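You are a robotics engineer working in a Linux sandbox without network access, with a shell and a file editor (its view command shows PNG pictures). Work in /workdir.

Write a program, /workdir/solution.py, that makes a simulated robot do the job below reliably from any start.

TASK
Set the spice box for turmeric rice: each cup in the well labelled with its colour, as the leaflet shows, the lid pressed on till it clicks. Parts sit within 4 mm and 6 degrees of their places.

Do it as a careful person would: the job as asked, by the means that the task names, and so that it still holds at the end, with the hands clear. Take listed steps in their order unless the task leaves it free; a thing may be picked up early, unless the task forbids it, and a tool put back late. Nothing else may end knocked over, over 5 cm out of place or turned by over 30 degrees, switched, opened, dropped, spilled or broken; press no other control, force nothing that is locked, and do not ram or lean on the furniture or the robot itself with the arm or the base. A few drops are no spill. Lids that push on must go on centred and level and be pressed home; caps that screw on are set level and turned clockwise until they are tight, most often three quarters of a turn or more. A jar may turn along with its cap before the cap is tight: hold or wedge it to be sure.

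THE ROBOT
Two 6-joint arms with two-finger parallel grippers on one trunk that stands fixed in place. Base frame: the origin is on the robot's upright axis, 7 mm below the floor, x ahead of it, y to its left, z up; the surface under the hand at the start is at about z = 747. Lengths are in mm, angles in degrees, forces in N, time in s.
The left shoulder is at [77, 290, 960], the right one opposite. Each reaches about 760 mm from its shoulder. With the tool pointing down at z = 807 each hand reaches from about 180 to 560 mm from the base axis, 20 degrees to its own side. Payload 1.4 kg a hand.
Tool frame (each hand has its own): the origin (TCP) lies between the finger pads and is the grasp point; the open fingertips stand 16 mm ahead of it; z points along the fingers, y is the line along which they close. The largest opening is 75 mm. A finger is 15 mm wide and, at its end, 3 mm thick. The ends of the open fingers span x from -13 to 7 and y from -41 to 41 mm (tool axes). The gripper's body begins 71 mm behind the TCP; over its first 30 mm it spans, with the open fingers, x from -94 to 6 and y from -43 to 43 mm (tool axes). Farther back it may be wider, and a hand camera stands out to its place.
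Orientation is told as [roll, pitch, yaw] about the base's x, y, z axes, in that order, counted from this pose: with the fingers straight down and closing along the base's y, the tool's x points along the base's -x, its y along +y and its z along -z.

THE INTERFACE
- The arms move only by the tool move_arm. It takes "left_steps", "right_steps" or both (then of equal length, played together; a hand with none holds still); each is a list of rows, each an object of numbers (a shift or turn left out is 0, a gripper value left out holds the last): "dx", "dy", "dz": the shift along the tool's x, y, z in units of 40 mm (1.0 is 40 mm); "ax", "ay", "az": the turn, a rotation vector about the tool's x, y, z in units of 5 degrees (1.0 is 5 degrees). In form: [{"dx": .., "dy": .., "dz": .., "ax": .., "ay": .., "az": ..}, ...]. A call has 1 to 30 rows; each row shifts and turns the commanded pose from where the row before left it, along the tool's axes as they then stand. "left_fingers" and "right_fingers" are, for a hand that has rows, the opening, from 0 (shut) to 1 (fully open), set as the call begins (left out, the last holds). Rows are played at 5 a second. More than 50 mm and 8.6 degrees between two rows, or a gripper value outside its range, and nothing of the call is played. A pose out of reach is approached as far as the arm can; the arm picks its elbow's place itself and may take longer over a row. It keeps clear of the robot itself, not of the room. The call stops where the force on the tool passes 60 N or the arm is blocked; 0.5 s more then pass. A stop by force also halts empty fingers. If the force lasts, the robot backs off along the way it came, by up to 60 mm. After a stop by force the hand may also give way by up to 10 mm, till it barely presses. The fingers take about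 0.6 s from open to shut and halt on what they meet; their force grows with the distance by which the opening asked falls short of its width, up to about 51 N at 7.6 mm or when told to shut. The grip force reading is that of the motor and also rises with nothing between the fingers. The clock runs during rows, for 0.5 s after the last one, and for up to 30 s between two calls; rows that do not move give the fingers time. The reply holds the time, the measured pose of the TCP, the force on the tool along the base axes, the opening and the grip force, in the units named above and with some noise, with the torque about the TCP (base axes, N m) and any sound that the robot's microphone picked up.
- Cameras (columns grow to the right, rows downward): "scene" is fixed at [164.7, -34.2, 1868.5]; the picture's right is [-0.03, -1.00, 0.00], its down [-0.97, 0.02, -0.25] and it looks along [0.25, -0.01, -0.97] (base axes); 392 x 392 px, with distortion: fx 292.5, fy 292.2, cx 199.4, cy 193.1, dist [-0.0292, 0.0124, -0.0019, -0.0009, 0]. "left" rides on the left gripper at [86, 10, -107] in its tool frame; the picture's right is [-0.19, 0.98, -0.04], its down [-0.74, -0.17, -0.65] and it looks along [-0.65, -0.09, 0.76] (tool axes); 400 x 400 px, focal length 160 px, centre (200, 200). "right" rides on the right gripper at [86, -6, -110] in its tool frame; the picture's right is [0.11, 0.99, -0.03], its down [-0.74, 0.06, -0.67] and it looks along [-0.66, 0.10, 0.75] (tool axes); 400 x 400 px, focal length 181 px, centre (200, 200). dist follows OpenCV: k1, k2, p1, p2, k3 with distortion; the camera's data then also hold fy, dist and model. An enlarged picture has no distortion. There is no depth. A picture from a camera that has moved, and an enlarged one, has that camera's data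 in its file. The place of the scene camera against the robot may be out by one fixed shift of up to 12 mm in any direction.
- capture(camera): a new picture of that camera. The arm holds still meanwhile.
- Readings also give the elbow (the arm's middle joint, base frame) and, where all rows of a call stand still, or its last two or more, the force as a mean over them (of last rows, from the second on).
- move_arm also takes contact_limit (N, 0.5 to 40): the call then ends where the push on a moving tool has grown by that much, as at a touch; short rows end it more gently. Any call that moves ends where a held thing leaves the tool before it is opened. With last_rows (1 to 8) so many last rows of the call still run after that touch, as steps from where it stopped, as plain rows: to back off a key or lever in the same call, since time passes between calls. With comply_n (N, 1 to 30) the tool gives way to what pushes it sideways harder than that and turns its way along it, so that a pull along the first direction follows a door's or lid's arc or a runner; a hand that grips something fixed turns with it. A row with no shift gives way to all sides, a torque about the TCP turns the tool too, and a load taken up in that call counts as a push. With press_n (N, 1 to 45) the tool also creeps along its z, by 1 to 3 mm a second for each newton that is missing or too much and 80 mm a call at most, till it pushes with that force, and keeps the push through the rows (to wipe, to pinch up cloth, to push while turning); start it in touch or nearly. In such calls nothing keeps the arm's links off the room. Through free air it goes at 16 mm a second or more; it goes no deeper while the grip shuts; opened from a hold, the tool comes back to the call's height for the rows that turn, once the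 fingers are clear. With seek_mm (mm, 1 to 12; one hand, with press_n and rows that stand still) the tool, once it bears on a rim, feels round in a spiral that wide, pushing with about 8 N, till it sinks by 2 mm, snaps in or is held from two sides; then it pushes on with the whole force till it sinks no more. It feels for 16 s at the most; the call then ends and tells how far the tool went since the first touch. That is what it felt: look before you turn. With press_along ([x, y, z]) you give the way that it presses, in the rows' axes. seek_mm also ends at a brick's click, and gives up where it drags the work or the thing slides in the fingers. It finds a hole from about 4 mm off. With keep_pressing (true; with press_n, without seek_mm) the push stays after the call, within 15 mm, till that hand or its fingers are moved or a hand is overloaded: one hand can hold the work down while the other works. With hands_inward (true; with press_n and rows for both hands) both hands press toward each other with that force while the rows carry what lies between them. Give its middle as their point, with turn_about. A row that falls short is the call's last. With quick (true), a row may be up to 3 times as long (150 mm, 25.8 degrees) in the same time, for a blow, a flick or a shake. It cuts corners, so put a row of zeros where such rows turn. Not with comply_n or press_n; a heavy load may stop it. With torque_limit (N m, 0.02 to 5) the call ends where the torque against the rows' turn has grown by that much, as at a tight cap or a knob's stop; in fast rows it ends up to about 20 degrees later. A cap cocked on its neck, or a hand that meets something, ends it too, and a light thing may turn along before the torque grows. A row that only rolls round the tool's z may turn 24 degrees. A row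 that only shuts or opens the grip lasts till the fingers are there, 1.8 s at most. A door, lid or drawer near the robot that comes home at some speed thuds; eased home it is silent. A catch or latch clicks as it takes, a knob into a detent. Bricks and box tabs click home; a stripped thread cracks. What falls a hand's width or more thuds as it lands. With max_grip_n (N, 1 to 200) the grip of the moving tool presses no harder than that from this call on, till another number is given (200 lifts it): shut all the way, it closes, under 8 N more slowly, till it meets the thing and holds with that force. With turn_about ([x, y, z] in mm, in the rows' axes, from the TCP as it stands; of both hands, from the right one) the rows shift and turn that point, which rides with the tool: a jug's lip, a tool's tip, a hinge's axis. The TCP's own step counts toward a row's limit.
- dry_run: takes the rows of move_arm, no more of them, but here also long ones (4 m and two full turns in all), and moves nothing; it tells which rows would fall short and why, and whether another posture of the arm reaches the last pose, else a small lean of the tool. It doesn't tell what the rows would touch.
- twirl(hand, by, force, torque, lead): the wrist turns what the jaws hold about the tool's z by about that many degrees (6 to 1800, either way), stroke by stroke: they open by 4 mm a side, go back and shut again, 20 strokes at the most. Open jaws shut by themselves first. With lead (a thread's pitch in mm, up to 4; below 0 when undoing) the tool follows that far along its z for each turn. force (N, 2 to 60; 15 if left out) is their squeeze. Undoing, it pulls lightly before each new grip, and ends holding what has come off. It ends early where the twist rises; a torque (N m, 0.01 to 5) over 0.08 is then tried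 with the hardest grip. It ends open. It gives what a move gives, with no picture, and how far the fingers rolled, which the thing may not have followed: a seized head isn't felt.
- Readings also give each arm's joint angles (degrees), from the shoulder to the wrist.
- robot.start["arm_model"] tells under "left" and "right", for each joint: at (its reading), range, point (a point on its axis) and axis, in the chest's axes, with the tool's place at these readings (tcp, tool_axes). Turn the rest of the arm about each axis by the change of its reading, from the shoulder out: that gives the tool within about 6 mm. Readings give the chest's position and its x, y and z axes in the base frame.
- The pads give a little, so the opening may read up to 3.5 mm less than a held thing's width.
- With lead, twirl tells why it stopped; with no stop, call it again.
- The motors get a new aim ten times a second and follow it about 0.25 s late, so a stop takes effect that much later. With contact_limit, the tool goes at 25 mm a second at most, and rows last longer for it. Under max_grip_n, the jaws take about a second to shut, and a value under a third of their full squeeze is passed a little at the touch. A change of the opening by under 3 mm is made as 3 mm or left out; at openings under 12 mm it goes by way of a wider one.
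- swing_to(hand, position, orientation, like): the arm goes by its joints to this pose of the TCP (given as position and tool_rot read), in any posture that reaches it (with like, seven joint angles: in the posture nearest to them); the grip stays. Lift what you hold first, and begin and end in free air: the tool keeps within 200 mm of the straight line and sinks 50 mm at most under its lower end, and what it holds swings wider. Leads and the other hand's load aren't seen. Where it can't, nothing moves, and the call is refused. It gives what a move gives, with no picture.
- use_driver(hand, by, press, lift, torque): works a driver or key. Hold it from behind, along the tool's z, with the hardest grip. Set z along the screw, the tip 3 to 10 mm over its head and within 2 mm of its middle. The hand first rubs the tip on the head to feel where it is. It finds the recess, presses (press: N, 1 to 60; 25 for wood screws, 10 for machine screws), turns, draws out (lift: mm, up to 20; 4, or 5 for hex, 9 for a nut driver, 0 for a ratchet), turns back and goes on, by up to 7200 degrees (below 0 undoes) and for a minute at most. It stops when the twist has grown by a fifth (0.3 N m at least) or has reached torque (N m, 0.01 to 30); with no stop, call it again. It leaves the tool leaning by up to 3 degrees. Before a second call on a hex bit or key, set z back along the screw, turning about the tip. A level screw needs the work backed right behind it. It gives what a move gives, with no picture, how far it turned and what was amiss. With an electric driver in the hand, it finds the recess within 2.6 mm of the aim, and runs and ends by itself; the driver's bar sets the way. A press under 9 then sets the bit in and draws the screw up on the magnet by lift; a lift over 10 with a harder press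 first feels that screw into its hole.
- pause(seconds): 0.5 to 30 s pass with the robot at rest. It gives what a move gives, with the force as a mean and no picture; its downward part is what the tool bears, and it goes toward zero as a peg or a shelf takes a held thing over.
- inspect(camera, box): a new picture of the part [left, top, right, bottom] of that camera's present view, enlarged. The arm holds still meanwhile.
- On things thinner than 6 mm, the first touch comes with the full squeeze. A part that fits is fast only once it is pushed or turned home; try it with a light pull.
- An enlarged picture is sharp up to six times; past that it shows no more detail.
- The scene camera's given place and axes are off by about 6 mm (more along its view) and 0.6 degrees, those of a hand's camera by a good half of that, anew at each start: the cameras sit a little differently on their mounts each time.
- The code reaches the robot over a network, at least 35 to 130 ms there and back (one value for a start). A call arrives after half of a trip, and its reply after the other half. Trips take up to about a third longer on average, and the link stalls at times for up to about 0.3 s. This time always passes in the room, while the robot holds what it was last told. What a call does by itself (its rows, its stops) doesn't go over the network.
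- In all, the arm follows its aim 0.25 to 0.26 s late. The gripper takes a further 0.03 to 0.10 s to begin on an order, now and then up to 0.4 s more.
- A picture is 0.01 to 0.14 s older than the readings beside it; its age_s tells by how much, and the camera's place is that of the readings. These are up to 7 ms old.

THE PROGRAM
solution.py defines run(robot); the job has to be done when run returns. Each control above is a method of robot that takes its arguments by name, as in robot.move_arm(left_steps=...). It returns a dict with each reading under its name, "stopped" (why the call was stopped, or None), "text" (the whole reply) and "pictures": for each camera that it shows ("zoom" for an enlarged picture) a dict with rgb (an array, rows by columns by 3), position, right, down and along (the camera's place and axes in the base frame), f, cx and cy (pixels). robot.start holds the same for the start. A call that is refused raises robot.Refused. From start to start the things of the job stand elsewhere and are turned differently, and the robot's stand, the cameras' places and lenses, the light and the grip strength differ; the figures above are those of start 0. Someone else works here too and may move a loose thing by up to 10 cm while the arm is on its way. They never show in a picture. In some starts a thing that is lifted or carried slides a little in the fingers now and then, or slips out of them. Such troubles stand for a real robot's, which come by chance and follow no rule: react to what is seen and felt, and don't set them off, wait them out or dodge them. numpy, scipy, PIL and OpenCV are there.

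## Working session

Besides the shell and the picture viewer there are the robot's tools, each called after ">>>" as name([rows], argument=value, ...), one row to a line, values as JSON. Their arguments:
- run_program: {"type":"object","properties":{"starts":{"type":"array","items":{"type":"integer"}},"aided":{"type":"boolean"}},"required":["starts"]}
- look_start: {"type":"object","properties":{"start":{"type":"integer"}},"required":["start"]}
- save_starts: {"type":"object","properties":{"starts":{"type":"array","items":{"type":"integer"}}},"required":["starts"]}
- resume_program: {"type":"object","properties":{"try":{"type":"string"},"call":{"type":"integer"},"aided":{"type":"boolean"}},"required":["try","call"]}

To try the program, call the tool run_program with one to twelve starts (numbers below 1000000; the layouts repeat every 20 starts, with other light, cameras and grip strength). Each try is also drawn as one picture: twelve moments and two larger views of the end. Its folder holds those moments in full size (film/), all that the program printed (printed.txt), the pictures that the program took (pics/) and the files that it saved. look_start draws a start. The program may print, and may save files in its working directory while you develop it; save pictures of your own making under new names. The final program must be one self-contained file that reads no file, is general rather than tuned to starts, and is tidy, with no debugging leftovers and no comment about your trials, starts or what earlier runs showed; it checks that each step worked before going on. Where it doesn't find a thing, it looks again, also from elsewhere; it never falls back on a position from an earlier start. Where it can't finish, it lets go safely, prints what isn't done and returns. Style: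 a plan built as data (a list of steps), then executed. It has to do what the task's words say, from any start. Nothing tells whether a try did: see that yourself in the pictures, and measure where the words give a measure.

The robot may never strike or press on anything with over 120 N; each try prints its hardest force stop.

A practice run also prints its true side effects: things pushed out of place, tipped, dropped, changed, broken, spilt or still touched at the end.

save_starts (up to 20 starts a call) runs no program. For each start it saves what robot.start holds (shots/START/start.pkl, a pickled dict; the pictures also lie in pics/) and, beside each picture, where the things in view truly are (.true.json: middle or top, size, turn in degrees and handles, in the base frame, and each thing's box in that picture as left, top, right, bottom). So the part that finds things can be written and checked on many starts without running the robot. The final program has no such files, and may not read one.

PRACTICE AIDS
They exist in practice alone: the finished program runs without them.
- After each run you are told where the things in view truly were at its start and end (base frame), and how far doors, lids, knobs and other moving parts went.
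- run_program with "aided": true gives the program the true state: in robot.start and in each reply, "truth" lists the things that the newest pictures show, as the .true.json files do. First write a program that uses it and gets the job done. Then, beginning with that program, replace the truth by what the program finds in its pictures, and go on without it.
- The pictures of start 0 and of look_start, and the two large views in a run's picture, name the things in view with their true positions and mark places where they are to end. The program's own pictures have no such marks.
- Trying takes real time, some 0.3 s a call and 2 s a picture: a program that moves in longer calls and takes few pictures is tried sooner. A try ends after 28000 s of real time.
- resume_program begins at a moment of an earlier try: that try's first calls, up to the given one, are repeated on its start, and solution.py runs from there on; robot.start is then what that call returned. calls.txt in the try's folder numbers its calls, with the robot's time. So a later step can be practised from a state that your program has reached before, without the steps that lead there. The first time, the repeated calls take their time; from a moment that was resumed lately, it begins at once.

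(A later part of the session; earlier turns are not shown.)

```bash
cd /workdir && cat src/d_scene.py
```

```text
# ---------------------------------------------------------------- what is on the table

# The least share of a drawing that has to be found in a picture.
NEW_BOX_SUPPORT, BOX_SUPPORT, LID_SUPPORT = 0.66, 0.56, 0.6
NEW_CUP_SUPPORT, FALLEN_CUP_SUPPORT, CUP_SUPPORT = 0.68, 0.64, 0.42
ROUND_VIEWS = ((290, 22, 0), (230, 38, 60), (200, 52, 0), (230, 38, -60))  # distance, slant, turn
MAP_CELL = 5
LONGEST_SLIDE = 15  # of a part down between the fingers


class Scene:
    """What the hand cameras have found out about the things on the table."""

    def __init__(self, robot):
        self.arms = [Arm(robot, "left"), Arm(robot, "right")]
        self.size, self.table_z, self.safe_z = 1.0, ROUGH_TABLE_Z, ROUGH_TABLE_Z + 125
        self.box = self.lid = None
        self.well_of = {}       # spice: its well, in the box's proportions
        self.seated = {}        # spice: foot of its seated cup, in the box's proportions
        self.loose = {}         # spice: pose of a cup that stands anywhere else
        self.in_hand = None     # the spice whose cup was last taken, or "lid"
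        self.grips_used = []    # (spice, grip) for each time that a cup was reached for
        self.offers = 0         # how often the cup in hand has been brought to its well
        self.clicked = False    # whether the lid has been heard to click
        self.map = np.zeros((2, *table_grid(0, MAP_CELL).shape[:2]))  # times seen bare, times seen

    @property
    def holder(self):
        return next((arm for arm in self.arms if arm.held is not None), None)

    @property
    def bare(self):
        return self.map[0] > 0

    def lose(self, arm):
        """Take note that what a hand held has fallen, most likely straight down."""
        below = frame(at_height(arm.pose @ arm.held, self.table_z)[:3, 3])
        if self.in_hand == "lid":
            self.lid = below
        else:
            self.loose[self.in_hand] = below
        arm.held = None

    def in_box(self, foot, box=None):
        return (self.box if box is None else box) @ frame(foot * self.size)

    def over_box(self, point):
        return length((point - self.box[:3, 3])[:2]) < BOX_R * self.size

    def seated_tubes(self):
        return [cup_tube(self.in_box(foot), self.size) for foot in self.seated.values()]

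    def box_tubes(self, box):
        return [Tube(box, BOX_INNER_R * self.size, BOX_R * self.size, 0.0, BOX_H * self.size)]

    def deck_tube(self):
        return Tube(self.box, -1e3, BOX_R * self.size, 0.0, DECK_H * self.size - 0.5)

    def obstacles(self, but=None):
        """Upright tubes that stand for the table and all the parts but one."""
        tubes = [Tube(frame(self.table_z * UP), -1e4, 1e4, 0.0, 3.0)]
        tubes += [cup_tube(pose, self.size) for spice, pose in self.loose.items() if spice != but]
        if but != "box":
            tubes += self.box_tubes(self.box) + self.seated_tubes()
        if but != "lid" and self.lid is not None:
            tubes += lid_tubes(self.lid, self.size)
        return tubes

    def box_drawing(self, cover=()):
        return Drawing(partial(box_outline, feet=list(self.seated.values())), self.size, cover)

    def cover_of_box(self, arm):
        """The tubes by which the lid or the loose cups may block a hand's view of the box."""
        poses = dict(self.loose, lid=self.lid)
        if arm.held is not None:
            poses[self.in_hand] = arm.pose @ arm.held
        tubes = [cup_tube(poses[spice], self.size, less=-1.5) for spice in self.loose]
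        return tubes + (lid_tubes(poses["lid"], self.size) if self.in_hand == "lid" else [])

    def bring(self, arm, pose, opening=None):
        """Take a hand to a pose, with the other one out of its way."""
        for other in self.arms:
            if other is not arm:
                other.park(self.safe_z)
        arm.travel(pose, self.safe_z, opening)

    def bare_round(self, radius):
        """For each cell of the map, the share of a disc round it that is bare table."""
        return correlate(self.bare, ring_kernel(-MAP_CELL, radius, MAP_CELL)[0])

    def free_spots(self, radius=2 * CUP_R):
        """Poses on bare table, handy for both arms, where a part can stand for a new grip."""
        grid = table_grid(self.table_z, MAP_CELL)
        room = distance_from(grid + 10 * UP, self.obstacles()[1:])
        farthest = np.maximum(*(arm.distance_to(grid) for arm in self.arms))
        score = np.minimum(room, 80) - 0.3 * np.abs(farthest - 440)
        usable = (self.bare_round(radius) > 0.99) & (room > radius) & (grid[..., 0] > 280)
        return [frame(spot) for spot in peaks(np.where(usable, score, -1e3), grid, -1e2, 45, 8)]

    def box_can_slide(self, shift):
        """Whether the box would meet nothing but bare table on a way."""
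        grid = table_grid(self.table_z, MAP_CELL)
        offsets = (grid - self.box[:3, 3])[..., :2]
        along = np.clip(offsets @ shift[:2] / (shift @ shift), 0, 1)
        swept = length(offsets - along[..., None] * shift[:2]) < BOX_R * self.size + 8
        swept &= length(offsets) > BOX_R * self.size + 25
        return (swept & ~self.bare).sum() < 12 and distance_from(grid[swept], self.obstacles("box")[1:]).min() > 0

    # -- searching

    def overviews(self, hints, distance=370):
        """Wide views: of the hinted places from three sides, then of the whole table.

        Hints may be added meanwhile.
        """
        arms = [self.holder] if self.holder else self.arms
        sweep = [arm.base + 480 * level(np.radians(angle) * arm.outward)
                 for angle in (-10, 20, -45) for arm in arms[::-1]]
        wishes = [(place, 0) for place in sweep]
        for _ in range(12):
            while hints:
                place = hints.pop()
                wishes[:0] = [(place, turn) for turn in (0, 45, -45)]
            if not wishes:
                return
            place, turn = wishes.pop(0)
            place = np.r_[place[:2], self.table_z + 35]
            arm = min(arms, key=lambda arm: arm.distance_to(place))
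            pose = arm.viewpoint(place, 240 if self.holder else distance, 21, turn, self.safe_z)
            if pose is not None:
                self.bring(arm, pose, None if self.holder else FULL_OPENING)
                yield arm, self.wide_view(arm)

    def go_round(self, arm, point):
        """Bring a hand to one view of a point after the other."""
        for wish in ROUND_VIEWS:
            pose = arm.viewpoint(point, *wish, self.safe_z)
            if pose is not None:
                self.bring(arm, pose)
                yield pose

    def wide_view(self, arm):
        view = arm.look()
        self.map += bare_table(view, self.table_z, MAP_CELL)
        return view

    def fit_box_near(self, arm, top_middle):
        view = arm.look(top_middle - BOX_H * UP, 1.38 * BOX_R * self.size, BOX_H)
        feet = list(self.seated.values())
        return view, fit_unknown_box(view, top_middle, self.size, feet, self.cover_of_box(arm))

    def find_box(self):
        top = self.table_z + BOX_H * self.size
        if self.box is None:
            hints = wooden_rounds(self.arms[0].look(), top, hollow=False)[:1]
        else:
            hints = [self.box[:3, 3]]
        for arm, overview in self.overviews(hints):
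            for middle in wooden_rounds(overview, top, hollow=False):
                view, fit = self.fit_box_near(arm, middle)
                if fit.support > NEW_BOX_SUPPORT and abs(fit.pose[2, 3] - self.table_z) < 70:
                    box = self.turned_as_labelled(view, fit.pose) if self.well_of else fit.pose
                    if box is not None:
                        self.box = box
                        return
        raise Trouble("the box was not found")

    def turned_as_labelled(self, view, box):
        """Of the six ways that the box may be turned, the one it had, else the one that the colours tell."""
        def misfit(pose):
            seen, wanted = [], []
            for spice, well in self.well_of.items():
                filled = spice in self.seated
                points = apply(pose, self.size * disc(well + filled * (CUP_H - 2) * UP, LABEL_R - 4))
                cover = self.box_tubes(pose) + [cup_tube(self.in_box(foot, pose), self.size, less=3)
                                                for foot in self.seated.values()]
                colours = view.colours(points[~hidden(points, view.eye, cover)])
                if len(colours) > 20:
                    seen.append(tint(np.median(colours, axis=0), 100.0))
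                    wanted.append((SPICE_COLOURS if filled else LABEL_COLOURS)[spice])
            return np.var(np.subtract(seen, wanted), axis=0).sum() if len(seen) > 5 else np.inf

        options = [box @ frame(turn=k * np.pi / 3 * UP) for k in range(6)]
        for pose in options:
            if abs(turn_between(self.box, pose)[2]) < np.radians(7):
                return pose
        best = min(options, key=misfit)
        return best if misfit(best) < np.inf else None

    def gauge_arms(self):
        """Look at the box from several sides with each hand, and make their views agree."""
        self.find_box()
        sightings, box, top = [], self.box, np.r_[self.box[:2, 3], self.table_z + BOX_H]
        for arm in sorted(self.arms, key=lambda arm: arm.distance_to(box[:3, 3])):
            for _ in self.go_round(arm, top):
                view, fit = self.fit_box_near(arm, top)
                if fit.support > NEW_BOX_SUPPORT:
                    sixths = np.round(turn_between(fit.pose, box)[2] / (np.pi / 3))
                    seen = inverse(view.camera) @ fit.pose @ frame(turn=sixths * np.pi / 3 * UP)
                    sightings.append(Sighting(arm, arm.joints, seen, self.size))
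            if sum(sighting.arm is arm for sighting in sightings) < 3:
                raise Trouble(f"the {arm.name} hand lost sight of the box")
        self.box, size, misfit = calibrate(self.arms, sightings, box, self.size, 0.1)
        if misfit > 5:
            raise Trouble("the views of the box don't agree")
        self.size, self.table_z = size, self.box[2, 3]
        self.safe_z = self.table_z + (BOX_H + CUP_H) * size + 24
        self.map[:] = 0

    def read_labels(self):
        """Learn which well is labelled for which spice."""
        costs = 0.0
        for arm, _ in self.overviews([self.box[:3, 3]]):
            view = arm.look(self.box[:3, 3], 1.1 * BOX_R * self.size, BOX_H)
            fit = self.box_drawing().locate(self.box, view, 10)
            if fit.support < NEW_BOX_SUPPORT:
                break
            tints = label_tints(view, fit.pose, self.size)
            if tints is not None:
                costs = costs + np.array([mismatch(seen, LABEL_COLOURS) for seen in tints])
                order, lead = best_assignment(costs)
                if lead > 0.15:
                    self.well_of = {SPICES[k]: well for k, well in zip(order, WELLS)}
                    return
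        raise Trouble("the wells' labels could not be read")

    def lid_under(self, arm, middle):
        """The pose of the lid if its top is near a point; once it has fallen, it may lean on the box."""
        view = arm.look(middle - LID_H * UP, 1.35 * LID_R * self.size, LID_H)
        hinge = unit(np.cross(UP, middle - self.box[:3, 3]))
        turns = [np.radians(lean) * hinge for lean in ((0, 12, 24) if self.in_hand == "lid" else (0,))]
        fit = fit_round(Drawing(lid_outline, self.size), view, middle, LID_H, turns)
        *aside, height = (fit.pose - self.box)[:3, 3] / self.size
        lowest = LID_SEAT[2] - 5 if length(aside) < 30 else -15
        return fit.pose if fit.support > LID_SUPPORT and lowest < height < BOX_H + 15 else None

    def find_lid(self):
        left, fallen = self.arms[0], self.in_hand == "lid"
        hint = left.base + 470 * level(np.radians(12)) if self.lid is None else self.lid[:3, 3]
        tops = self.table_z + self.size * (LID_H + np.array((0, BOX_H) if fallen else (0,)))
        for arm, overview in self.overviews([hint]):
            middles = [middle for top, hollow in product(tops, (True, False))
                       for middle in wooden_rounds(overview, top, hollow)]
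            for middle in middles + fallen * [np.r_[hint[:2], tops.mean()]]:
                lid = self.lid_under(arm, middle)
                if lid is not None:
                    self.lid = lid
                    return
        raise Trouble("the lid was not found")

    def look_down_on_box(self):
        """Bring the nearer hand over the box, and tell which it is."""
        for arm, _ in self.overviews([self.box[:3, 3]], 240):
            return arm
        raise Trouble("no hand gets a view of the box")

    def map_table(self):
        """Look for bare table between the arms."""
        next(self.overviews([(self.arms[0].base + self.arms[1].base) / 2 + (300, 0, 0)]), None)

    def cup_under(self, arm, rim, cover):
        """The pose and the tint of the cup that seems to have its rim at a point, if there is one."""
        view = arm.look(rim - CUP_H * UP, 2.0 * CUP_R, CUP_H)
        in_box = self.over_box(rim)
        foot_z = self.table_z + (FLOOR_H + 6 if in_box else 3)
        guess = frame(on_level(view.eye, rim, foot_z + CUP_H * self.size) - CUP_H * self.size * UP)
        fit = Drawing(cup_outline, self.size, cover).locate(guess, view, 15, 15 if in_box else 3)
        seen = spice_tint(view, fit.pose, self.size, cover)
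        if fit.support < NEW_CUP_SUPPORT or abs(fit.pose[2, 3] - foot_z) > 22 or seen is None:
            return None
        return fit.pose if in_box else frame(on_level(view.eye, fit.pose[:3, 3], foot_z)), seen

    def missed_place(self, poses):
        """Where to look for more cups than those at these poses."""
        tubes = [cup_tube(pose, self.size) for pose in poses]
        missed = [pose for pose in self.loose.values() if distance_from(pose[:3, 3], tubes) > 0]
        return np.r_[np.mean(missed or poses or [self.box], axis=0)[:2, 3], self.table_z]

    def standing_cups(self, wanted):
        """The poses and tints of the loose cups that stand, searched for till there are enough."""
        hints = [self.missed_place([])] if self.loose else []
        poses, tints = [], []
        for count, (arm, overview) in enumerate(self.overviews(hints)):
            rims = small_rounds(overview, self.table_z + CUP_H * self.size + 3, self.size)
            for rim in sorted(rims, key=lambda rim: length(rim - overview.eye)):
                cover = [cup_tube(pose, self.size) for pose in poses] + self.seated_tubes()
                if distance_from(rim - 10 * UP, cover) > 12:
                    found = self.cup_under(arm, rim, cover + self.box_tubes(self.box))
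                    if found:
                        poses.append(found[0])
                        tints.append(found[1])
            if len(poses) >= wanted:
                break
            if count == 0:
                hints.append(self.missed_place(poses))
        return poses, tints

    def covered_places(self, start, known):
        """Places near a start where something else than the known tubes covers the table, lone ones first."""
        grid = table_grid(self.table_z, MAP_CELL)
        covered = (self.map[1] - self.map[0]) / (self.map[1] + 1)
        here, around = (correlate(covered, ring_kernel(-MAP_CELL, k * CUP_R, MAP_CELL)[0]) for k in (1, 3))
        score = 2 * (here - around) - length(grid - start) / 400
        usable = (here > 0.15) & (distance_from(grid, known + lid_tubes(self.lid, self.size)) > 15)
        return peaks(np.where(usable, score, -1.0), grid, -0.8, 70, 12)

    def fallen_cup(self, poses):
        """The pose of a cup that has fallen, and is none of those at these poses."""
        start, seated = self.missed_place(poses), [self.in_box(foot) for foot in self.seated.values()]
        known = [cup_tube(pose, self.size, less=-1.5) for pose in poses + seated]
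        for place in [start] + self.covered_places(start, known):
            arm = min(self.arms, key=lambda arm: arm.distance_to(place))
            views = [arm.look(place, 85, 60) for _ in self.go_round(arm, place + CUP_H * UP)]
            fit = fit_fallen_cup(views, place, self.size, known, self.box_tubes(self.box) + [self.deck_tube()])
            if len(views) > 2 and fit.support > FALLEN_CUP_SUPPORT:
                middle = cup_middle(fit.pose, self.size)
                lies_flat = (lean_of(fit.pose) + 10) % 90 < 20 and middle[2] < self.table_z + 1.6 * CUP_R
                if lies_flat or self.over_box(middle) or fit.support > NEW_CUP_SUPPORT:
                    return fit.pose
        raise Trouble("a cup was not found")

    def find_cups(self):
        """Find all the cups that are not yet seated, and tell them apart; a fallen one is the one left over."""
        wanted = [k for k, spice in enumerate(SPICES) if spice not in self.seated]
        poses, tints = self.standing_cups(len(wanted))
        costs = [mismatch(seen, SPICE_COLOURS)[wanted] for seen in tints]
        while len(poses) < len(wanted):
            poses.append(self.fallen_cup(poses))
            costs.append(np.zeros(len(wanted)))
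        order, _ = best_assignment(np.transpose(costs))
        self.loose = {SPICES[k]: poses[n] for k, n in zip(wanted, order)}

    # -- looking closely

    def see_box(self, arm, reach=0.0):
        """Bring the box's pose up to date from where the hand is."""
        view = arm.look(self.box[:3, 3], BOX_R * self.size + 4 + reach, BOX_H * self.size)
        drawing = self.box_drawing(self.cover_of_box(arm))
        fit = drawing.locate(self.box, view, reach) if reach else drawing.fit(self.box, view, 2.0)
        if fit.support < np.interp(length((fit.pose - self.box)[:3, 3]), (2, 12), (BOX_SUPPORT, NEW_BOX_SUPPORT)):
            raise Trouble("the box is not where it was")
        self.box = fit.pose

    def see_cup(self, arm, guess, reach, cover):
        sunk = 0 if arm.held is None else LONGEST_SLIDE
        view = arm.look(cup_middle(guess, self.size) - (CUP_H * self.size + sunk) / 2 * UP,
                        1.15 * CUP_R * self.size + reach, 1.1 * CUP_H * self.size + sunk / 2)
        fit = Drawing(cup_outline, self.size, cover).locate(guess, view, reach, 6.0, sunk)
        if fit.support < CUP_SUPPORT:
            raise Trouble("the cup is not where it was")
        return fit.pose

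    def see_lid(self, arm, guess, reach):
        sunk = 0 if arm.held is None else LONGEST_SLIDE
        fit = Drawing(lid_outline, self.size).locate(guess, arm.look(), reach, sunk=sunk)
        if fit.support < LID_SUPPORT:
            raise Trouble("the lid is not where it was")
        return fit.pose


def best_assignment(costs):
    """The cheapest choice of a column for each row, and its lead over the next best."""
    rows, columns = linear_sum_assignment(costs)
    rivals = []
    for row, column in zip(rows, columns):
        barred = np.array(costs)
        barred[row, column] = 1e3
        rivals.append(barred[linear_sum_assignment(barred)].sum())
    return columns, min(rivals) - costs[rows, columns].sum()
```

```bash
cd /workdir && cat src/e_reach.py src/g_plan.py
```

```text
# ---------------------------------------------------------------- choosing how to hold things

PINCH = np.array([2.0, 0.0, 15.0])  # the tool's point that lies on the axis of what it holds
TILTS = np.radians(np.arange(0, 46, 3))
WIDE_TILTS = np.radians(np.arange(-27, 46, 3))
TURNS = np.radians(np.arange(-85, 86, 5))
BODY_POINTS = list(product(range(-84, 0, 20), range(-40, 41, 20), [-85]))
CAMERA_ROOM, BODY_ROOM = 24.0, 15.0
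CUP_BITES = {17.0: 0.0, 13.0: 0.8}  # how far the fingertips go below a rim, and the cost of that
KNOB_BITES = {23.0: 0.0}
WIDE_GAP, NARROW_GAP = 6.0, 2.5     # between an open finger and a cup, outside the box and in it
WALL_BITE, WALL_OPENING = 14.0, 21.0
REGRIP_COST = 1.5
WORST_WELL_COST = 5.0

Grip = namedtuple("Grip", "arm bite tilt")
Stance = namedtuple("Stance", "cost heading")


def pinching(point, heading, tilt):
    """Tool poses with the fingertips at a point."""
    poses = tool_pose(point, heading, tilt)
    return shifted(poses, -poses[..., :3, :3] @ PINCH)


def carrying(arm, seat, heading, above=0.0):
    """The tool's pose, at a heading, that has the held part upright over a seat."""
    tool = inverse(arm.held)
    jaws = (seat @ tool)[:3, 1]
    return seat @ frame(above * UP, wrapped(heading - np.arctan2(-jaws[0], jaws[1])) * UP) @ tool


def finger_points(opening):
    """Points on the wedge-shaped fingers, in the tool frame."""
    return np.array([(x, side * (opening / 2 + y), 16 - back)
                     for back in (0, 5, 10, 13, 16, 19, 22, 25, 29, 35, 45, 60)
                     for x in np.linspace(-3 - 0.72 * back, 6.5, 3) for side in (-1, 1)
                     for y in (0, 3 + 0.25 * back + 0.2 * max(back - 23, 0))])


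def distance_from(points, tubes):
    """How far each point is from the nearest of some upright tubes; below zero it is inside."""
    nearest = np.full(points.shape[:-1], 100.0)
    for tube in tubes:
        local = points - tube.pose[:3, 3]
        radius = length(local[..., :2])
        beside, above = np.maximum(tube.inner - radius, radius - tube.outer), local[..., 2] - tube.top
        outside = np.hypot(np.maximum(beside, 0), np.maximum(above, 0))
        nearest = np.minimum(nearest, outside + np.minimum(np.maximum(beside, above), 0))
    return nearest


def clearance(arm, poses, opening, tubes):
    """The room that the gripper and its camera have at each of a list of poses."""
    points = np.vstack([arm.mount[:3, 3], finger_points(opening), BODY_POINTS])
    room = distance_from(points @ poses[:, :3, :3].transpose(0, 2, 1) + poses[:, None, :3, 3], tubes)
    room[:, 0] -= CAMERA_ROOM
    room[:, -len(BODY_POINTS):] -= BODY_ROOM
    return room.min(axis=1)


def awkwardness(arm, poses, opening, tubes, margin=1.5):
    """A cost for working at each pose: infinite where the arm lacks reach, room or a view."""
    leeway = np.minimum(arm.leeway(poses), arm.leeway(shifted(poses, 55 * UP)) + 3)
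    reached = (leeway > 3 + 2 * margin) & ((poses @ arm.mount)[..., 0, 3] > CROSSBAR_X)
    room = np.full(leeway.shape, -100.0)
    room[reached] = clearance(arm, poses[reached], opening, tubes)
    tilt = 180 - lean_of(poses)
    cost = (0.15 * np.maximum(18 - leeway, 0) + np.maximum(4 - room, 0) + 0.1 * np.maximum(12 - room, 0)
            + 0.02 * np.abs(tilt - 12) + 0.1 * np.maximum(tilt - 24, 0))
    return np.where(room > margin, cost, np.inf)


def grips_at(scene, top, bites, opening, tubes):
    """The best stance for each grip by which a part can be held with its top at a point."""
    found = {}
    for arm in scene.arms:
        headings = arm.heading_to(top) + TURNS
        for bite, extra in bites.items():
            poses = pinching(top - bite * UP, headings, TILTS[:, None])
            costs = awkwardness(arm, poses, opening, tubes) + 0.7 * np.abs(TURNS) + extra
            found.update({Grip(arm, bite, tilt): Stance(row.min(), headings[row.argmin()])
                          for tilt, row in zip(TILTS, costs) if row.min() < np.inf})
    return found


def stance_to_put(arm, seat, opening, tubes):
    """The best stance in which a hand can stand what it holds on a seat."""
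    headings = arm.heading_to(seat[:3, 3]) + TURNS
    poses = np.array([carrying(arm, seat, heading) for heading in headings])
    costs = awkwardness(arm, poses, opening, tubes, margin=-0.5) + 0.7 * np.abs(TURNS)
    return Stance(costs.min(), headings[costs.argmin()])


def shared_grip(here, there):
    """The cost of the best grip that serves at two places, and that grip."""
    costs = {grip: here[grip].cost + there[grip].cost for grip in here if grip in there}
    grip = min(costs, key=costs.get, default=None)
    return costs.get(grip, np.inf), grip


def cup_opening(scene, cup, width=2 * CUP_R):
    return width * scene.size + 2 * (NARROW_GAP if scene.over_box(cup[:3, 3]) else WIDE_GAP)


def cup_grips(scene, spice, cup):
    top = apply(cup, CUP_H * scene.size * UP)
    return grips_at(scene, top, CUP_BITES, cup_opening(scene, cup), scene.obstacles(but=spice))


def grip_on_fallen(scene, spice):
    """The grip on a fallen cup that lets the wrist turn its mouth up farthest: grip, stance and width.

    Where there is no room to pinch its sides, it is taken by its ends.
    """
    cup, tubes, options = scene.loose[spice], scene.obstacles(but=spice), []
    for arm, width in product(scene.arms, (2 * CUP_R, CUP_H)):
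        headings, tilts = np.meshgrid(arm.heading_to(cup[:3, 3]) + TURNS, WIDE_TILTS)
        poses = pinching(beyond_axis(scene, cup, headings, tilts), headings, tilts)
        held = inverse(poses) @ cup
        lean_left = lean_of(tool_pose(0, 0, WIDE_TILTS) @ held[..., None, :, :]).min(axis=-1)
        askew = length(held[..., (0, 2) if width == CUP_H else (1,), 2])
        costs = awkwardness(arm, poses, cup_opening(scene, cup, width), tubes, margin=0.0)
        costs += np.maximum(lean_left - 18, 0) / 6 + np.where(askew < 0.15, 10 * askew, np.inf)
        best = np.unravel_index(costs.argmin(), costs.shape)
        options.append((Grip(arm, 1.5 * CUP_R, tilts[best]), Stance(costs[best], headings[best]), width))
    return min(options, key=lambda option: option[1].cost)


def beyond_axis(scene, cup, heading, tilt):
    """The point for the fingertips at which the pads lie across a cup's axis."""
    fingers, axis = tool_pose(0, heading, tilt)[..., :3, 2], cup[:3, 2]
    return cup_middle(cup, scene.size) + 8 * (fingers - (fingers @ axis)[..., None] * axis)


def stations(scene, spice):
    """Where a cup may be put next, its well or a free spot, with the cost of going on from there."""
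    well = scene.in_box(scene.well_of[spice])
    at_well = cup_grips(scene, spice, well)
    found = [(well, at_well, 0.0)]
    for spot in scene.free_spots():
        at_spot = cup_grips(scene, spice, spot)
        found.append((spot, at_spot, REGRIP_COST + shared_grip(at_spot, at_well)[0]))
    return found


def worst_well(scene, shift):
    """The cost of the hardest of the empty wells, if the box were shifted."""
    box, worst = shifted(scene.box, shift), 0.0
    cups = {spice: scene.in_box(well, box) for spice, well in scene.well_of.items()}
    for count, spice in enumerate(SPICES):
        if spice not in scene.seated:
            tubes = scene.box_tubes(box) + [cup_tube(cups[other], scene.size) for other in SPICES[:count]]
            grips = grips_at(scene, apply(cups[spice], CUP_H * scene.size * UP), CUP_BITES,
                             2 * (CUP_R * scene.size + NARROW_GAP), tubes)
            worst = max(worst, min((stance.cost for stance in grips.values()), default=np.inf))
    return worst


def wall_grip(scene):
    """The best way to pinch the box's wall: cost, grip, heading and the point on its top."""
    rounds, sides, tilts = np.meshgrid(np.radians(np.arange(110, 251, 5)), (-1, 1), TILTS)
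    tops = apply(scene.box, BOX_H * scene.size * UP) + scene.size * (BOX_R + BOX_INNER_R) / 2 * level(rounds)
    headings = wrapped(rounds + sides * np.pi / 2)
    poses = pinching(tops - WALL_BITE * UP, headings, tilts)
    costs = np.array([awkwardness(arm, poses, WALL_OPENING, scene.obstacles()) + np.abs(rounds - np.pi)
                      for arm in scene.arms])
    side, *best = np.unravel_index(costs.argmin(), costs.shape)
    tilt, heading, top = (values[tuple(best)] for values in (tilts, headings, tops))
    return costs.min(), Grip(scene.arms[side], WALL_BITE, tilt), heading, top


def plan_pull(scene):
    """The shortest free shift of the box that brings its wells within reach, and their cost then."""
    headings = np.linspace(*(arm.heading_to(scene.box[:3, 3]) for arm in scene.arms), 5)
    best = (np.inf, None)
    for distance in range(30, 211, 15):
        for shift in -distance * level(headings):
            if scene.box_can_slide(shift):
                best = min(best, (worst_well(scene, shift), shift), key=lambda option: option[0])
        if best[0] < 0.85 * WORST_WELL_COST:
            break
    return best


# ---------------------------------------------------------------- the plan

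Step = namedtuple("Step", "what action")
PLAN = [
    Step("find the box and gauge the arms on it", Scene.gauge_arms),
    Step("read the wells' labels", Scene.read_labels),
    Step("find the lid", Scene.find_lid),
    Step("find free room on the table", Scene.map_table),
    Step("find the cups", Scene.find_cups),
    *(Step(f"put the {spice} cup in its well", partial(place_cup, spice=spice)) for spice in SPICES),
    Step("check all the cups", check_cups),
    Step("press the lid on till it clicks", fit_lid),
    Step("take the hands away", withdraw),
]
ATTEMPTS = 7


def recover(scene):
    """Lift the hands clear and look again for whatever had been found."""
    arm = scene.holder
    if arm is not None:
        arm.play([], rest=5)
        if arm.opening < 15:
            scene.lose(arm)
        elif scene.clicked:
            return
    for arm in scene.arms:
        if arm.strain.any():
            arm.relax()
        arm.rise_to(scene.safe_z, stride=8.0)
    scene.map[:] = 0
    if scene.holder is None and scene.lid is not None:
        scene.find_lid()
    if scene.box is not None:
        scene.find_box()
    if scene.loose:
        scene.map_table()
        if scene.holder is None:
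            scene.find_cups()


def carry_out(scene, step):
    """Try a step, with a new look round after each failure. Tells whether it got done."""
    for attempt in range(ATTEMPTS):
        try:
            if attempt:
                recover(scene)
            step.action(scene)
            return True
        except Trouble as trouble:
            print(f"{step.what}: {trouble}")
    return False


def give_up(scene):
    """Put down what is in hand and take the hands away."""
    arm = scene.holder
    try:
        if arm is not None and scene.clicked:
            let_go(arm, 2 * WIDE_GAP)
        elif arm is not None:
            arm.rise_to(scene.safe_z, stride=8.0)
            if scene.in_hand == "lid":
                lay_lid_down(scene)
            else:
                set_down(scene, *next_station(scene, scene.in_hand, may_seat=False), unseen)
        withdraw(scene)
    except Trouble as trouble:
        print(f"letting go: {trouble}")


def run(robot):
    scene = Scene(robot)
    for count, step in enumerate(PLAN):
        if not carry_out(scene, step):
            give_up(scene)
            print("Not done: " + "; ".join(step.what for step in PLAN[count:]))
            return
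    print("The spice box is set and its lid has clicked.")
```

```bash
cd /workdir && cat src/f_skills.py
```

```text
# ---------------------------------------------------------------- handling
# "see" stands for a function that finds a part near a guessed pose: see(arm, guess, reach).

CUP_SQUEEZE, WALL_SQUEEZE, KNOB_SQUEEZE = 25, 40, 200
KNOB_OPENING = 55.0
CUP_PUSHES, LID_PUSHES = (2, 4, 7, 10), (6, 12, 18, 24, 30, 36, 42, 48)
NEARLY_DOWN = 2.5   # a part seen less than this over its seat is in it
LEAST_BITE = 6.0    # a cup that has slid till it hangs by less gets a new grip


def pinch(scene, grip, heading, pose, see, point, width, opening, squeeze):
    """Pinch a part of some width with the fingertips at one of its points. Tells the part's pose."""
    arm = grip.arm

    def above(mm):
        return pinching(apply(pose, point) + mm * UP, heading, grip.tilt)

    scene.bring(arm, above(55), opening)
    pose = see(arm, pose, 16)
    for mm in (grip.bite + 8, 0):
        for _ in range(4):
            arm.settle(above(mm), 1.2, stride=8.0, tries=2)
            pose = see(arm, pose, 5)
            miss = length((arm.pose - above(mm))[:3, 3] * (1, 1, 0.7))
            if not 2.0 < miss < 12:
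                break
        if miss > 5:
            raise Trouble("the fingers did not get round the part")
    arm.shut(squeeze)
    if abs(arm.opening - width) > 4:
        arm.open_to(opening)
        raise Trouble("the fingers did not close on the part")
    return pose


def lift(scene, arm, name, pose, see):
    """Lift a pinched part and see how it hangs."""
    scene.in_hand, scene.offers, arm.held = name, 0, inverse(arm.pose) @ pose
    see_held(arm, see)
    arm.settle(shifted(arm.target, 45 * UP), 2.5, stride=10.0, tries=3)
    see_held(arm, see)


def unseen(arm, guess, reach):
    return guess


def see_held(arm, see):
    pose = see(arm, arm.pose @ arm.held, 7)
    arm.held = inverse(arm.pose) @ pose


def offset_from_seat(scene, arm, foot, see):
    """Where the held part's foot is seen from its seat in the box."""
    see_held(arm, see)
    scene.see_box(arm)
    return (arm.pose @ arm.held - scene.in_box(foot))[:3, 3]


def hover_over_seat(scene, arm, foot, heading, see, heights):
    """Bring the held part over its seat in the box, at falling heights."""
    scene.bring(arm, carrying(arm, scene.in_box(foot), heading, heights[0]))
    for reach, above in zip((16, 5, 5), heights):
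        see_held(arm, see)
        scene.see_box(arm, reach)
        arm.settle(carrying(arm, scene.in_box(foot), heading, above), 1.5, stride=8.0, tries=3)


def steer_in(scene, arm, foot, see, depth):
    """Steer the held part by eye down into a seat that is so deep, till it is there or borne."""
    upright = arm.target
    for count in range(30):
        offset = offset_from_seat(scene, arm, foot, see)
        miss, over = length(offset[:2]), offset[2] - depth
        centred = miss < (2.5 if over < -2 else 0.7 + 0.06 * count)
        if centred and (offset[2] < NEARLY_DOWN or (over < 1.5 and arm.bearing() > 1.5)):
            return
        if arm.bearing() > 6 or length((arm.pose - arm.target)[:2, 3]) > 12 or (over < 1 and miss > 3.5):
            arm.relax()
            step = 7 * UP
        else:
            step = -np.r_[0.7 * offset[:2], 4.0 if centred else max(over - 2.5, 0.0)]
        arm.move(at_position(upright, arm.target[:3, 3] + step))
    raise Trouble("the part did not go into its seat")


def lower_till_borne(arm, expected):
    arm.move(shifted(arm.target, -expected * UP), stride=4.0)
    for _ in range(8):
        before = arm.pose[2, 3]
        arm.push(-2.5 * UP)
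        if before - arm.pose[2, 3] < 0.8:
            return
    raise Trouble("nothing bore the part")


def let_go(arm, gap):
    arm.relax()
    arm.open_to(arm.opening + 2 * gap)
    arm.held = None
    arm.move(shifted(arm.target, 26 * UP), stride=4.0, rest=0)
    arm.move(shifted(arm.target, 45 * UP), stride=15.0)


def set_down(scene, spot, heading, see):
    """Stand the held part on the table and let go of it. Tells the part's pose."""
    arm = scene.holder
    scene.bring(arm, carrying(arm, spot, heading, 30))
    see_held(arm, see)
    arm.settle(carrying(arm, spot, heading, 12), 2.5, stride=8.0, tries=2)
    lower_till_borne(arm, 13)
    pose = frame((arm.pose @ arm.held)[:3, 3])
    let_go(arm, WIDE_GAP)
    return pose


# -- the box

def draw_box_nearer(scene):
    """Slide the box toward the arms if a well is out of their reach."""
    def see(arm, guess, reach):
        scene.box = guess
        scene.see_box(arm, reach)
        return scene.box

    worst = worst_well(scene, np.zeros(3))
    if worst < WORST_WELL_COST:
        return
    (cost, shift), (grip_cost, grip, heading, top) = plan_pull(scene), wall_grip(scene)
    if cost < worst - 0.5 and grip_cost < np.inf:
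        pinch(scene, grip, heading, scene.box, see, apply(inverse(scene.box), top - grip.bite * UP),
              (BOX_R - BOX_INNER_R) * scene.size, WALL_OPENING, WALL_SQUEEZE)
        slide_box(scene, grip.arm, shift, see)


def slide_box(scene, arm, shift, see):
    start, free_trim, held, way = arm.target, arm.trim, inverse(arm.pose) @ scene.box, unit(shift)
    try:
        for _ in range(int(length(shift) / 6) + 15):
            done = (arm.pose - start)[:3, 3] @ way
            if done > length(shift):
                break
            arm.move(shifted(start, (done + 10) * way + 2 * UP), stride=6.0)
            arm.learn(most=0.35)
    finally:
        arm.trim = free_trim
        arm.relax()
        guess = arm.pose @ held
        let_go(arm, (WALL_OPENING - arm.opening) / 2)
    see(arm, guess, 16)


# -- cups

def cup_seer(scene, spice):
    def see(arm, guess, reach):
        cover = scene.obstacles(but=spice)[1:]
        if scene.over_box(guess[:3, 3]):
            cover.append(scene.deck_tube())
        return scene.see_cup(arm, guess, reach, cover)
    return see


def take_fallen_cup(scene, spice):
    cup, see = scene.loose[spice], cup_seer(scene, spice)
    grip, stance, width = grip_on_fallen(scene, spice)
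    if stance.cost == np.inf:
        raise Trouble("there is no way to grip the fallen cup")
    point = apply(inverse(cup), beyond_axis(scene, cup, stance.heading, grip.tilt))
    cup = pinch(scene, grip, stance.heading, cup, see, point, width * scene.size,
                cup_opening(scene, cup, width), CUP_SQUEEZE)
    lift(scene, grip.arm, spice, cup, see)


def set_down_mouth_up(scene, spice):
    """Put the cup in hand on a free spot, as nearly upright as the wrist can turn it."""
    arm, options = scene.holder, [(np.inf, None, None, None)]
    cup, tubes = arm.held, scene.obstacles(but=spice)
    for spot, tilt in product(scene.free_spots(), WIDE_TILTS):
        tool = tool_pose(0, 0, tilt)
        lean = np.radians(lean_of(tool @ cup))
        down = (CUP_R * np.sin(lean) + CUP_H / 2 * abs(np.cos(lean))) * scene.size
        arm.held = inverse(tool) @ frame(cup_middle(tool @ cup, scene.size) - down * UP)
        stance = stance_to_put(arm, spot, cup_opening(scene, spot), tubes)
        options.append((stance.cost + 10 * lean, spot, stance.heading, arm.held))
    cost, spot, heading, held = min(options, key=lambda option: option[0])
    arm.held = held if cost < np.inf else cup
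    if cost == np.inf:
        raise Trouble("there is nowhere to put the cup")
    scene.loose[spice] = set_down(scene, spot, heading, unseen)


def right_fallen_cups(scene):
    """Stand up the cups that have fallen over; one that is upside down takes two turns."""
    for _ in range(5):
        fallen = [spice for spice, cup in scene.loose.items() if lean_of(cup) > FALLEN]
        if not fallen:
            return
        if scene.holder is None:
            take_fallen_cup(scene, fallen[0])
        set_down_mouth_up(scene, scene.in_hand)
        scene.find_cups()
    raise Trouble("a fallen cup could not be stood up")


def take_cup(scene, spice):
    """Lift a cup by the grip that gets it to its well most easily."""
    cup = scene.loose[spice]
    here = cup_grips(scene, spice, cup)
    for name, used in scene.grips_used:
        if name == spice:
            here = {grip: Stance(cost + 0.4 * (grip.arm is used.arm) + (grip == used), heading)
                    for grip, (cost, heading) in here.items()}
    options = [(*shared_grip(here, there), onward) for _, there, onward in stations(scene, spice)]
    cost, grip, onward = min(options, key=lambda option: option[0] + option[2])
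    if cost + onward == np.inf:
        raise Trouble("there is no way to bring the cup to its well")
    scene.grips_used.append((spice, grip))
    see = cup_seer(scene, spice)
    cup = pinch(scene, grip, here[grip].heading, cup, see, (CUP_H * scene.size - grip.bite) * UP,
                2 * CUP_R * scene.size, cup_opening(scene, cup), CUP_SQUEEZE)
    lift(scene, grip.arm, spice, cup, see)


def seat_cup(scene, spice, heading):
    arm, well, see = scene.holder, scene.well_of[spice], cup_seer(scene, spice)
    rim, depth = (BOX_H - FLOOR_H) * scene.size, (DECK_H - FLOOR_H) * scene.size
    scene.offers += 1
    hover_over_seat(scene, arm, well, heading, see, (rim + 22, rim + 6, depth + 6))
    steer_in(scene, arm, well, see, depth)
    for newtons in CUP_PUSHES:
        arm.push(-newtons * UP)
        if offset_from_seat(scene, arm, well, see)[2] < NEARLY_DOWN + 0.3 * newtons:
            break
    else:
        raise Trouble("the cup did not go down into its well")
    let_go(arm, NARROW_GAP + 0.5)
    if not is_seated(scene, arm, spice):
        raise Trouble("the cup does not sit right in its well")


def is_seated(scene, arm, spice):
    """Look at a cup that seems to be in its well, and book it as seated or as loose."""
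    well = scene.well_of[spice]
    scene.seated.setdefault(spice, well)
    scene.loose.pop(spice, None)
    try:
        scene.see_box(arm, 12)
    finally:
        scene.loose[spice] = scene.in_box(scene.seated.pop(spice))
    cup = scene.loose[spice] = cup_seer(scene, spice)(arm, scene.loose[spice], 4)
    eye, rim = apply(inverse(scene.in_box(well)), [apply(arm.pose, arm.mount[:3, 3]),
                                                   apply(cup, CUP_H * scene.size * UP)]) / scene.size
    aside = on_level(eye, rim, CUP_H) - CUP_H * UP
    if length(aside) < 3.5 and abs(rim[2] - CUP_H) < 7 and lean_of(inverse(scene.box) @ cup) < 7:
        scene.seated[spice] = well + aside
        del scene.loose[spice]
    return spice in scene.seated


def next_station(scene, spice, may_seat):
    """Where the cup in hand is best put, and at what heading."""
    arm, tubes = scene.holder, scene.obstacles(but=spice)
    options = [(stance_to_put(arm, seat, cup_opening(scene, seat), tubes),
                min(onward, 100) + 200 * (scene.over_box(seat[:3, 3]) and not may_seat), seat)
               for seat, _, onward in stations(scene, spice)]
    stance, _, seat = min(options, key=lambda option: option[0].cost + option[1])
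    if stance.cost == np.inf:
        raise Trouble("there is nowhere to put the cup")
    return seat, stance.heading


def place_cup(scene, spice):
    """Bring a cup into its well, by way of a free spot where one grip can't do it."""
    right_fallen_cups(scene)
    if scene.holder is None and length((scene.loose[spice] - scene.in_box(scene.well_of[spice]))[:3, 3]) < 10:
        if is_seated(scene, scene.look_down_on_box(), spice):
            return
    for _ in range(5):
        if scene.holder is None:
            draw_box_nearer(scene)
            take_cup(scene, spice)
        bite = CUP_H * scene.size - apply(inverse(scene.holder.held), PINCH)[2]
        seat, heading = next_station(scene, spice, may_seat=bite > LEAST_BITE and scene.offers < 3)
        if scene.over_box(seat[:3, 3]):
            return seat_cup(scene, spice, heading)
        scene.loose[spice] = set_down(scene, seat, heading, cup_seer(scene, spice))
    raise Trouble("no grip on the cup reaches its well")


def check_cups(scene):
    """See that no cup has been unseated by the work on the others, and put right any that has."""
    if not scene.loose:
        arm = scene.look_down_on_box()
        for spice in SPICES:
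            is_seated(scene, arm, spice)
    for spice in sorted(scene.loose, key=lambda spice: spice != scene.in_hand):
        place_cup(scene, spice)


# -- the lid

def take_lid(scene):
    height, tubes = KNOB_H * scene.size, scene.obstacles(but="lid")
    here, there = (grips_at(scene, apply(pose, height * UP), KNOB_BITES, KNOB_OPENING,
                            tubes + lid_tubes(pose, scene.size)[:1])
                   for pose in (scene.lid, scene.in_box(LID_SEAT)))
    _, grip = shared_grip(here, there)
    if grip is None:
        raise Trouble("there is no way to bring the lid to the box")
    scene.lid = pinch(scene, grip, here[grip].heading, scene.lid, scene.see_lid, (height - grip.bite) * UP,
                      2 * KNOB_R * scene.size, KNOB_OPENING, KNOB_SQUEEZE)
    lift(scene, grip.arm, "lid", scene.lid, scene.see_lid)


def lay_lid_down(scene):
    spots = scene.free_spots(1.2 * LID_R) or [frame(scene.lid[:3, 3])]
    stances = [stance_to_put(scene.holder, spot, KNOB_OPENING, scene.obstacles(but="lid")) for spot in spots]
    stance, spot = min(zip(stances, spots), key=lambda option: option[0].cost)
    if stance.cost == np.inf:
        raise Trouble("there is nowhere to put the lid")
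    scene.lid = set_down(scene, spot, stance.heading, unseen)


def press_home(scene, arm):
    """Press the lid straight down by its knob, harder and harder, to one step beyond its click."""
    arm.heard = ""
    try:
        for newtons in LID_PUSHES:
            clicked = "snap" in arm.heard or "click" in arm.heard
            arm.push(-newtons * UP, apply(arm.pose @ arm.held, (KNOB_H - 8) * scene.size * UP))
            if clicked or length(offset_from_seat(scene, arm, LID_SEAT, scene.see_lid)[:2]) > 3:
                break
    finally:
        scene.clicked = "snap" in arm.heard or "click" in arm.heard
        arm.relax()


def lid_is_home(scene):
    arm = scene.look_down_on_box()
    scene.lid = scene.see_lid(arm, scene.lid, 12)
    scene.see_box(arm, 12)
    lid = inverse(scene.in_box(LID_SEAT)) @ scene.lid
    return length(lid[:2, 3]) < 3 and abs(lid[2, 3]) < 6 and lean_of(lid) < 4


def fit_lid(scene):
    if not scene.clicked:
        if scene.holder is None:
            take_lid(scene)
        arm, lip, seat = scene.holder, LIP_H * scene.size, scene.in_box(LID_SEAT)
        tubes = scene.obstacles(but="lid") + lid_tubes(seat, scene.size)[:1]
        stance = stance_to_put(arm, seat, KNOB_OPENING, tubes)
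        if stance.cost == np.inf:
            lay_lid_down(scene)
            raise Trouble("the lid needs a new grip")
        hover_over_seat(scene, arm, LID_SEAT, stance.heading, scene.see_lid, (lip + 25, lip + 14, lip + 6))
        steer_in(scene, arm, LID_SEAT, scene.see_lid, lip)
        press_home(scene, arm)
        if not scene.clicked:
            raise Trouble("the lid did not click")
    if scene.holder is not None:
        scene.lid = scene.in_box(LID_SEAT)
        scene.safe_z = scene.lid[2, 3] + KNOB_H * scene.size + 45
        let_go(scene.holder, 2 * WIDE_GAP)
    if not lid_is_home(scene):
        scene.clicked = False
        raise Trouble("the lid does not sit right")


def withdraw(scene):
    for arm in scene.arms:
        arm.park(scene.safe_z)
```

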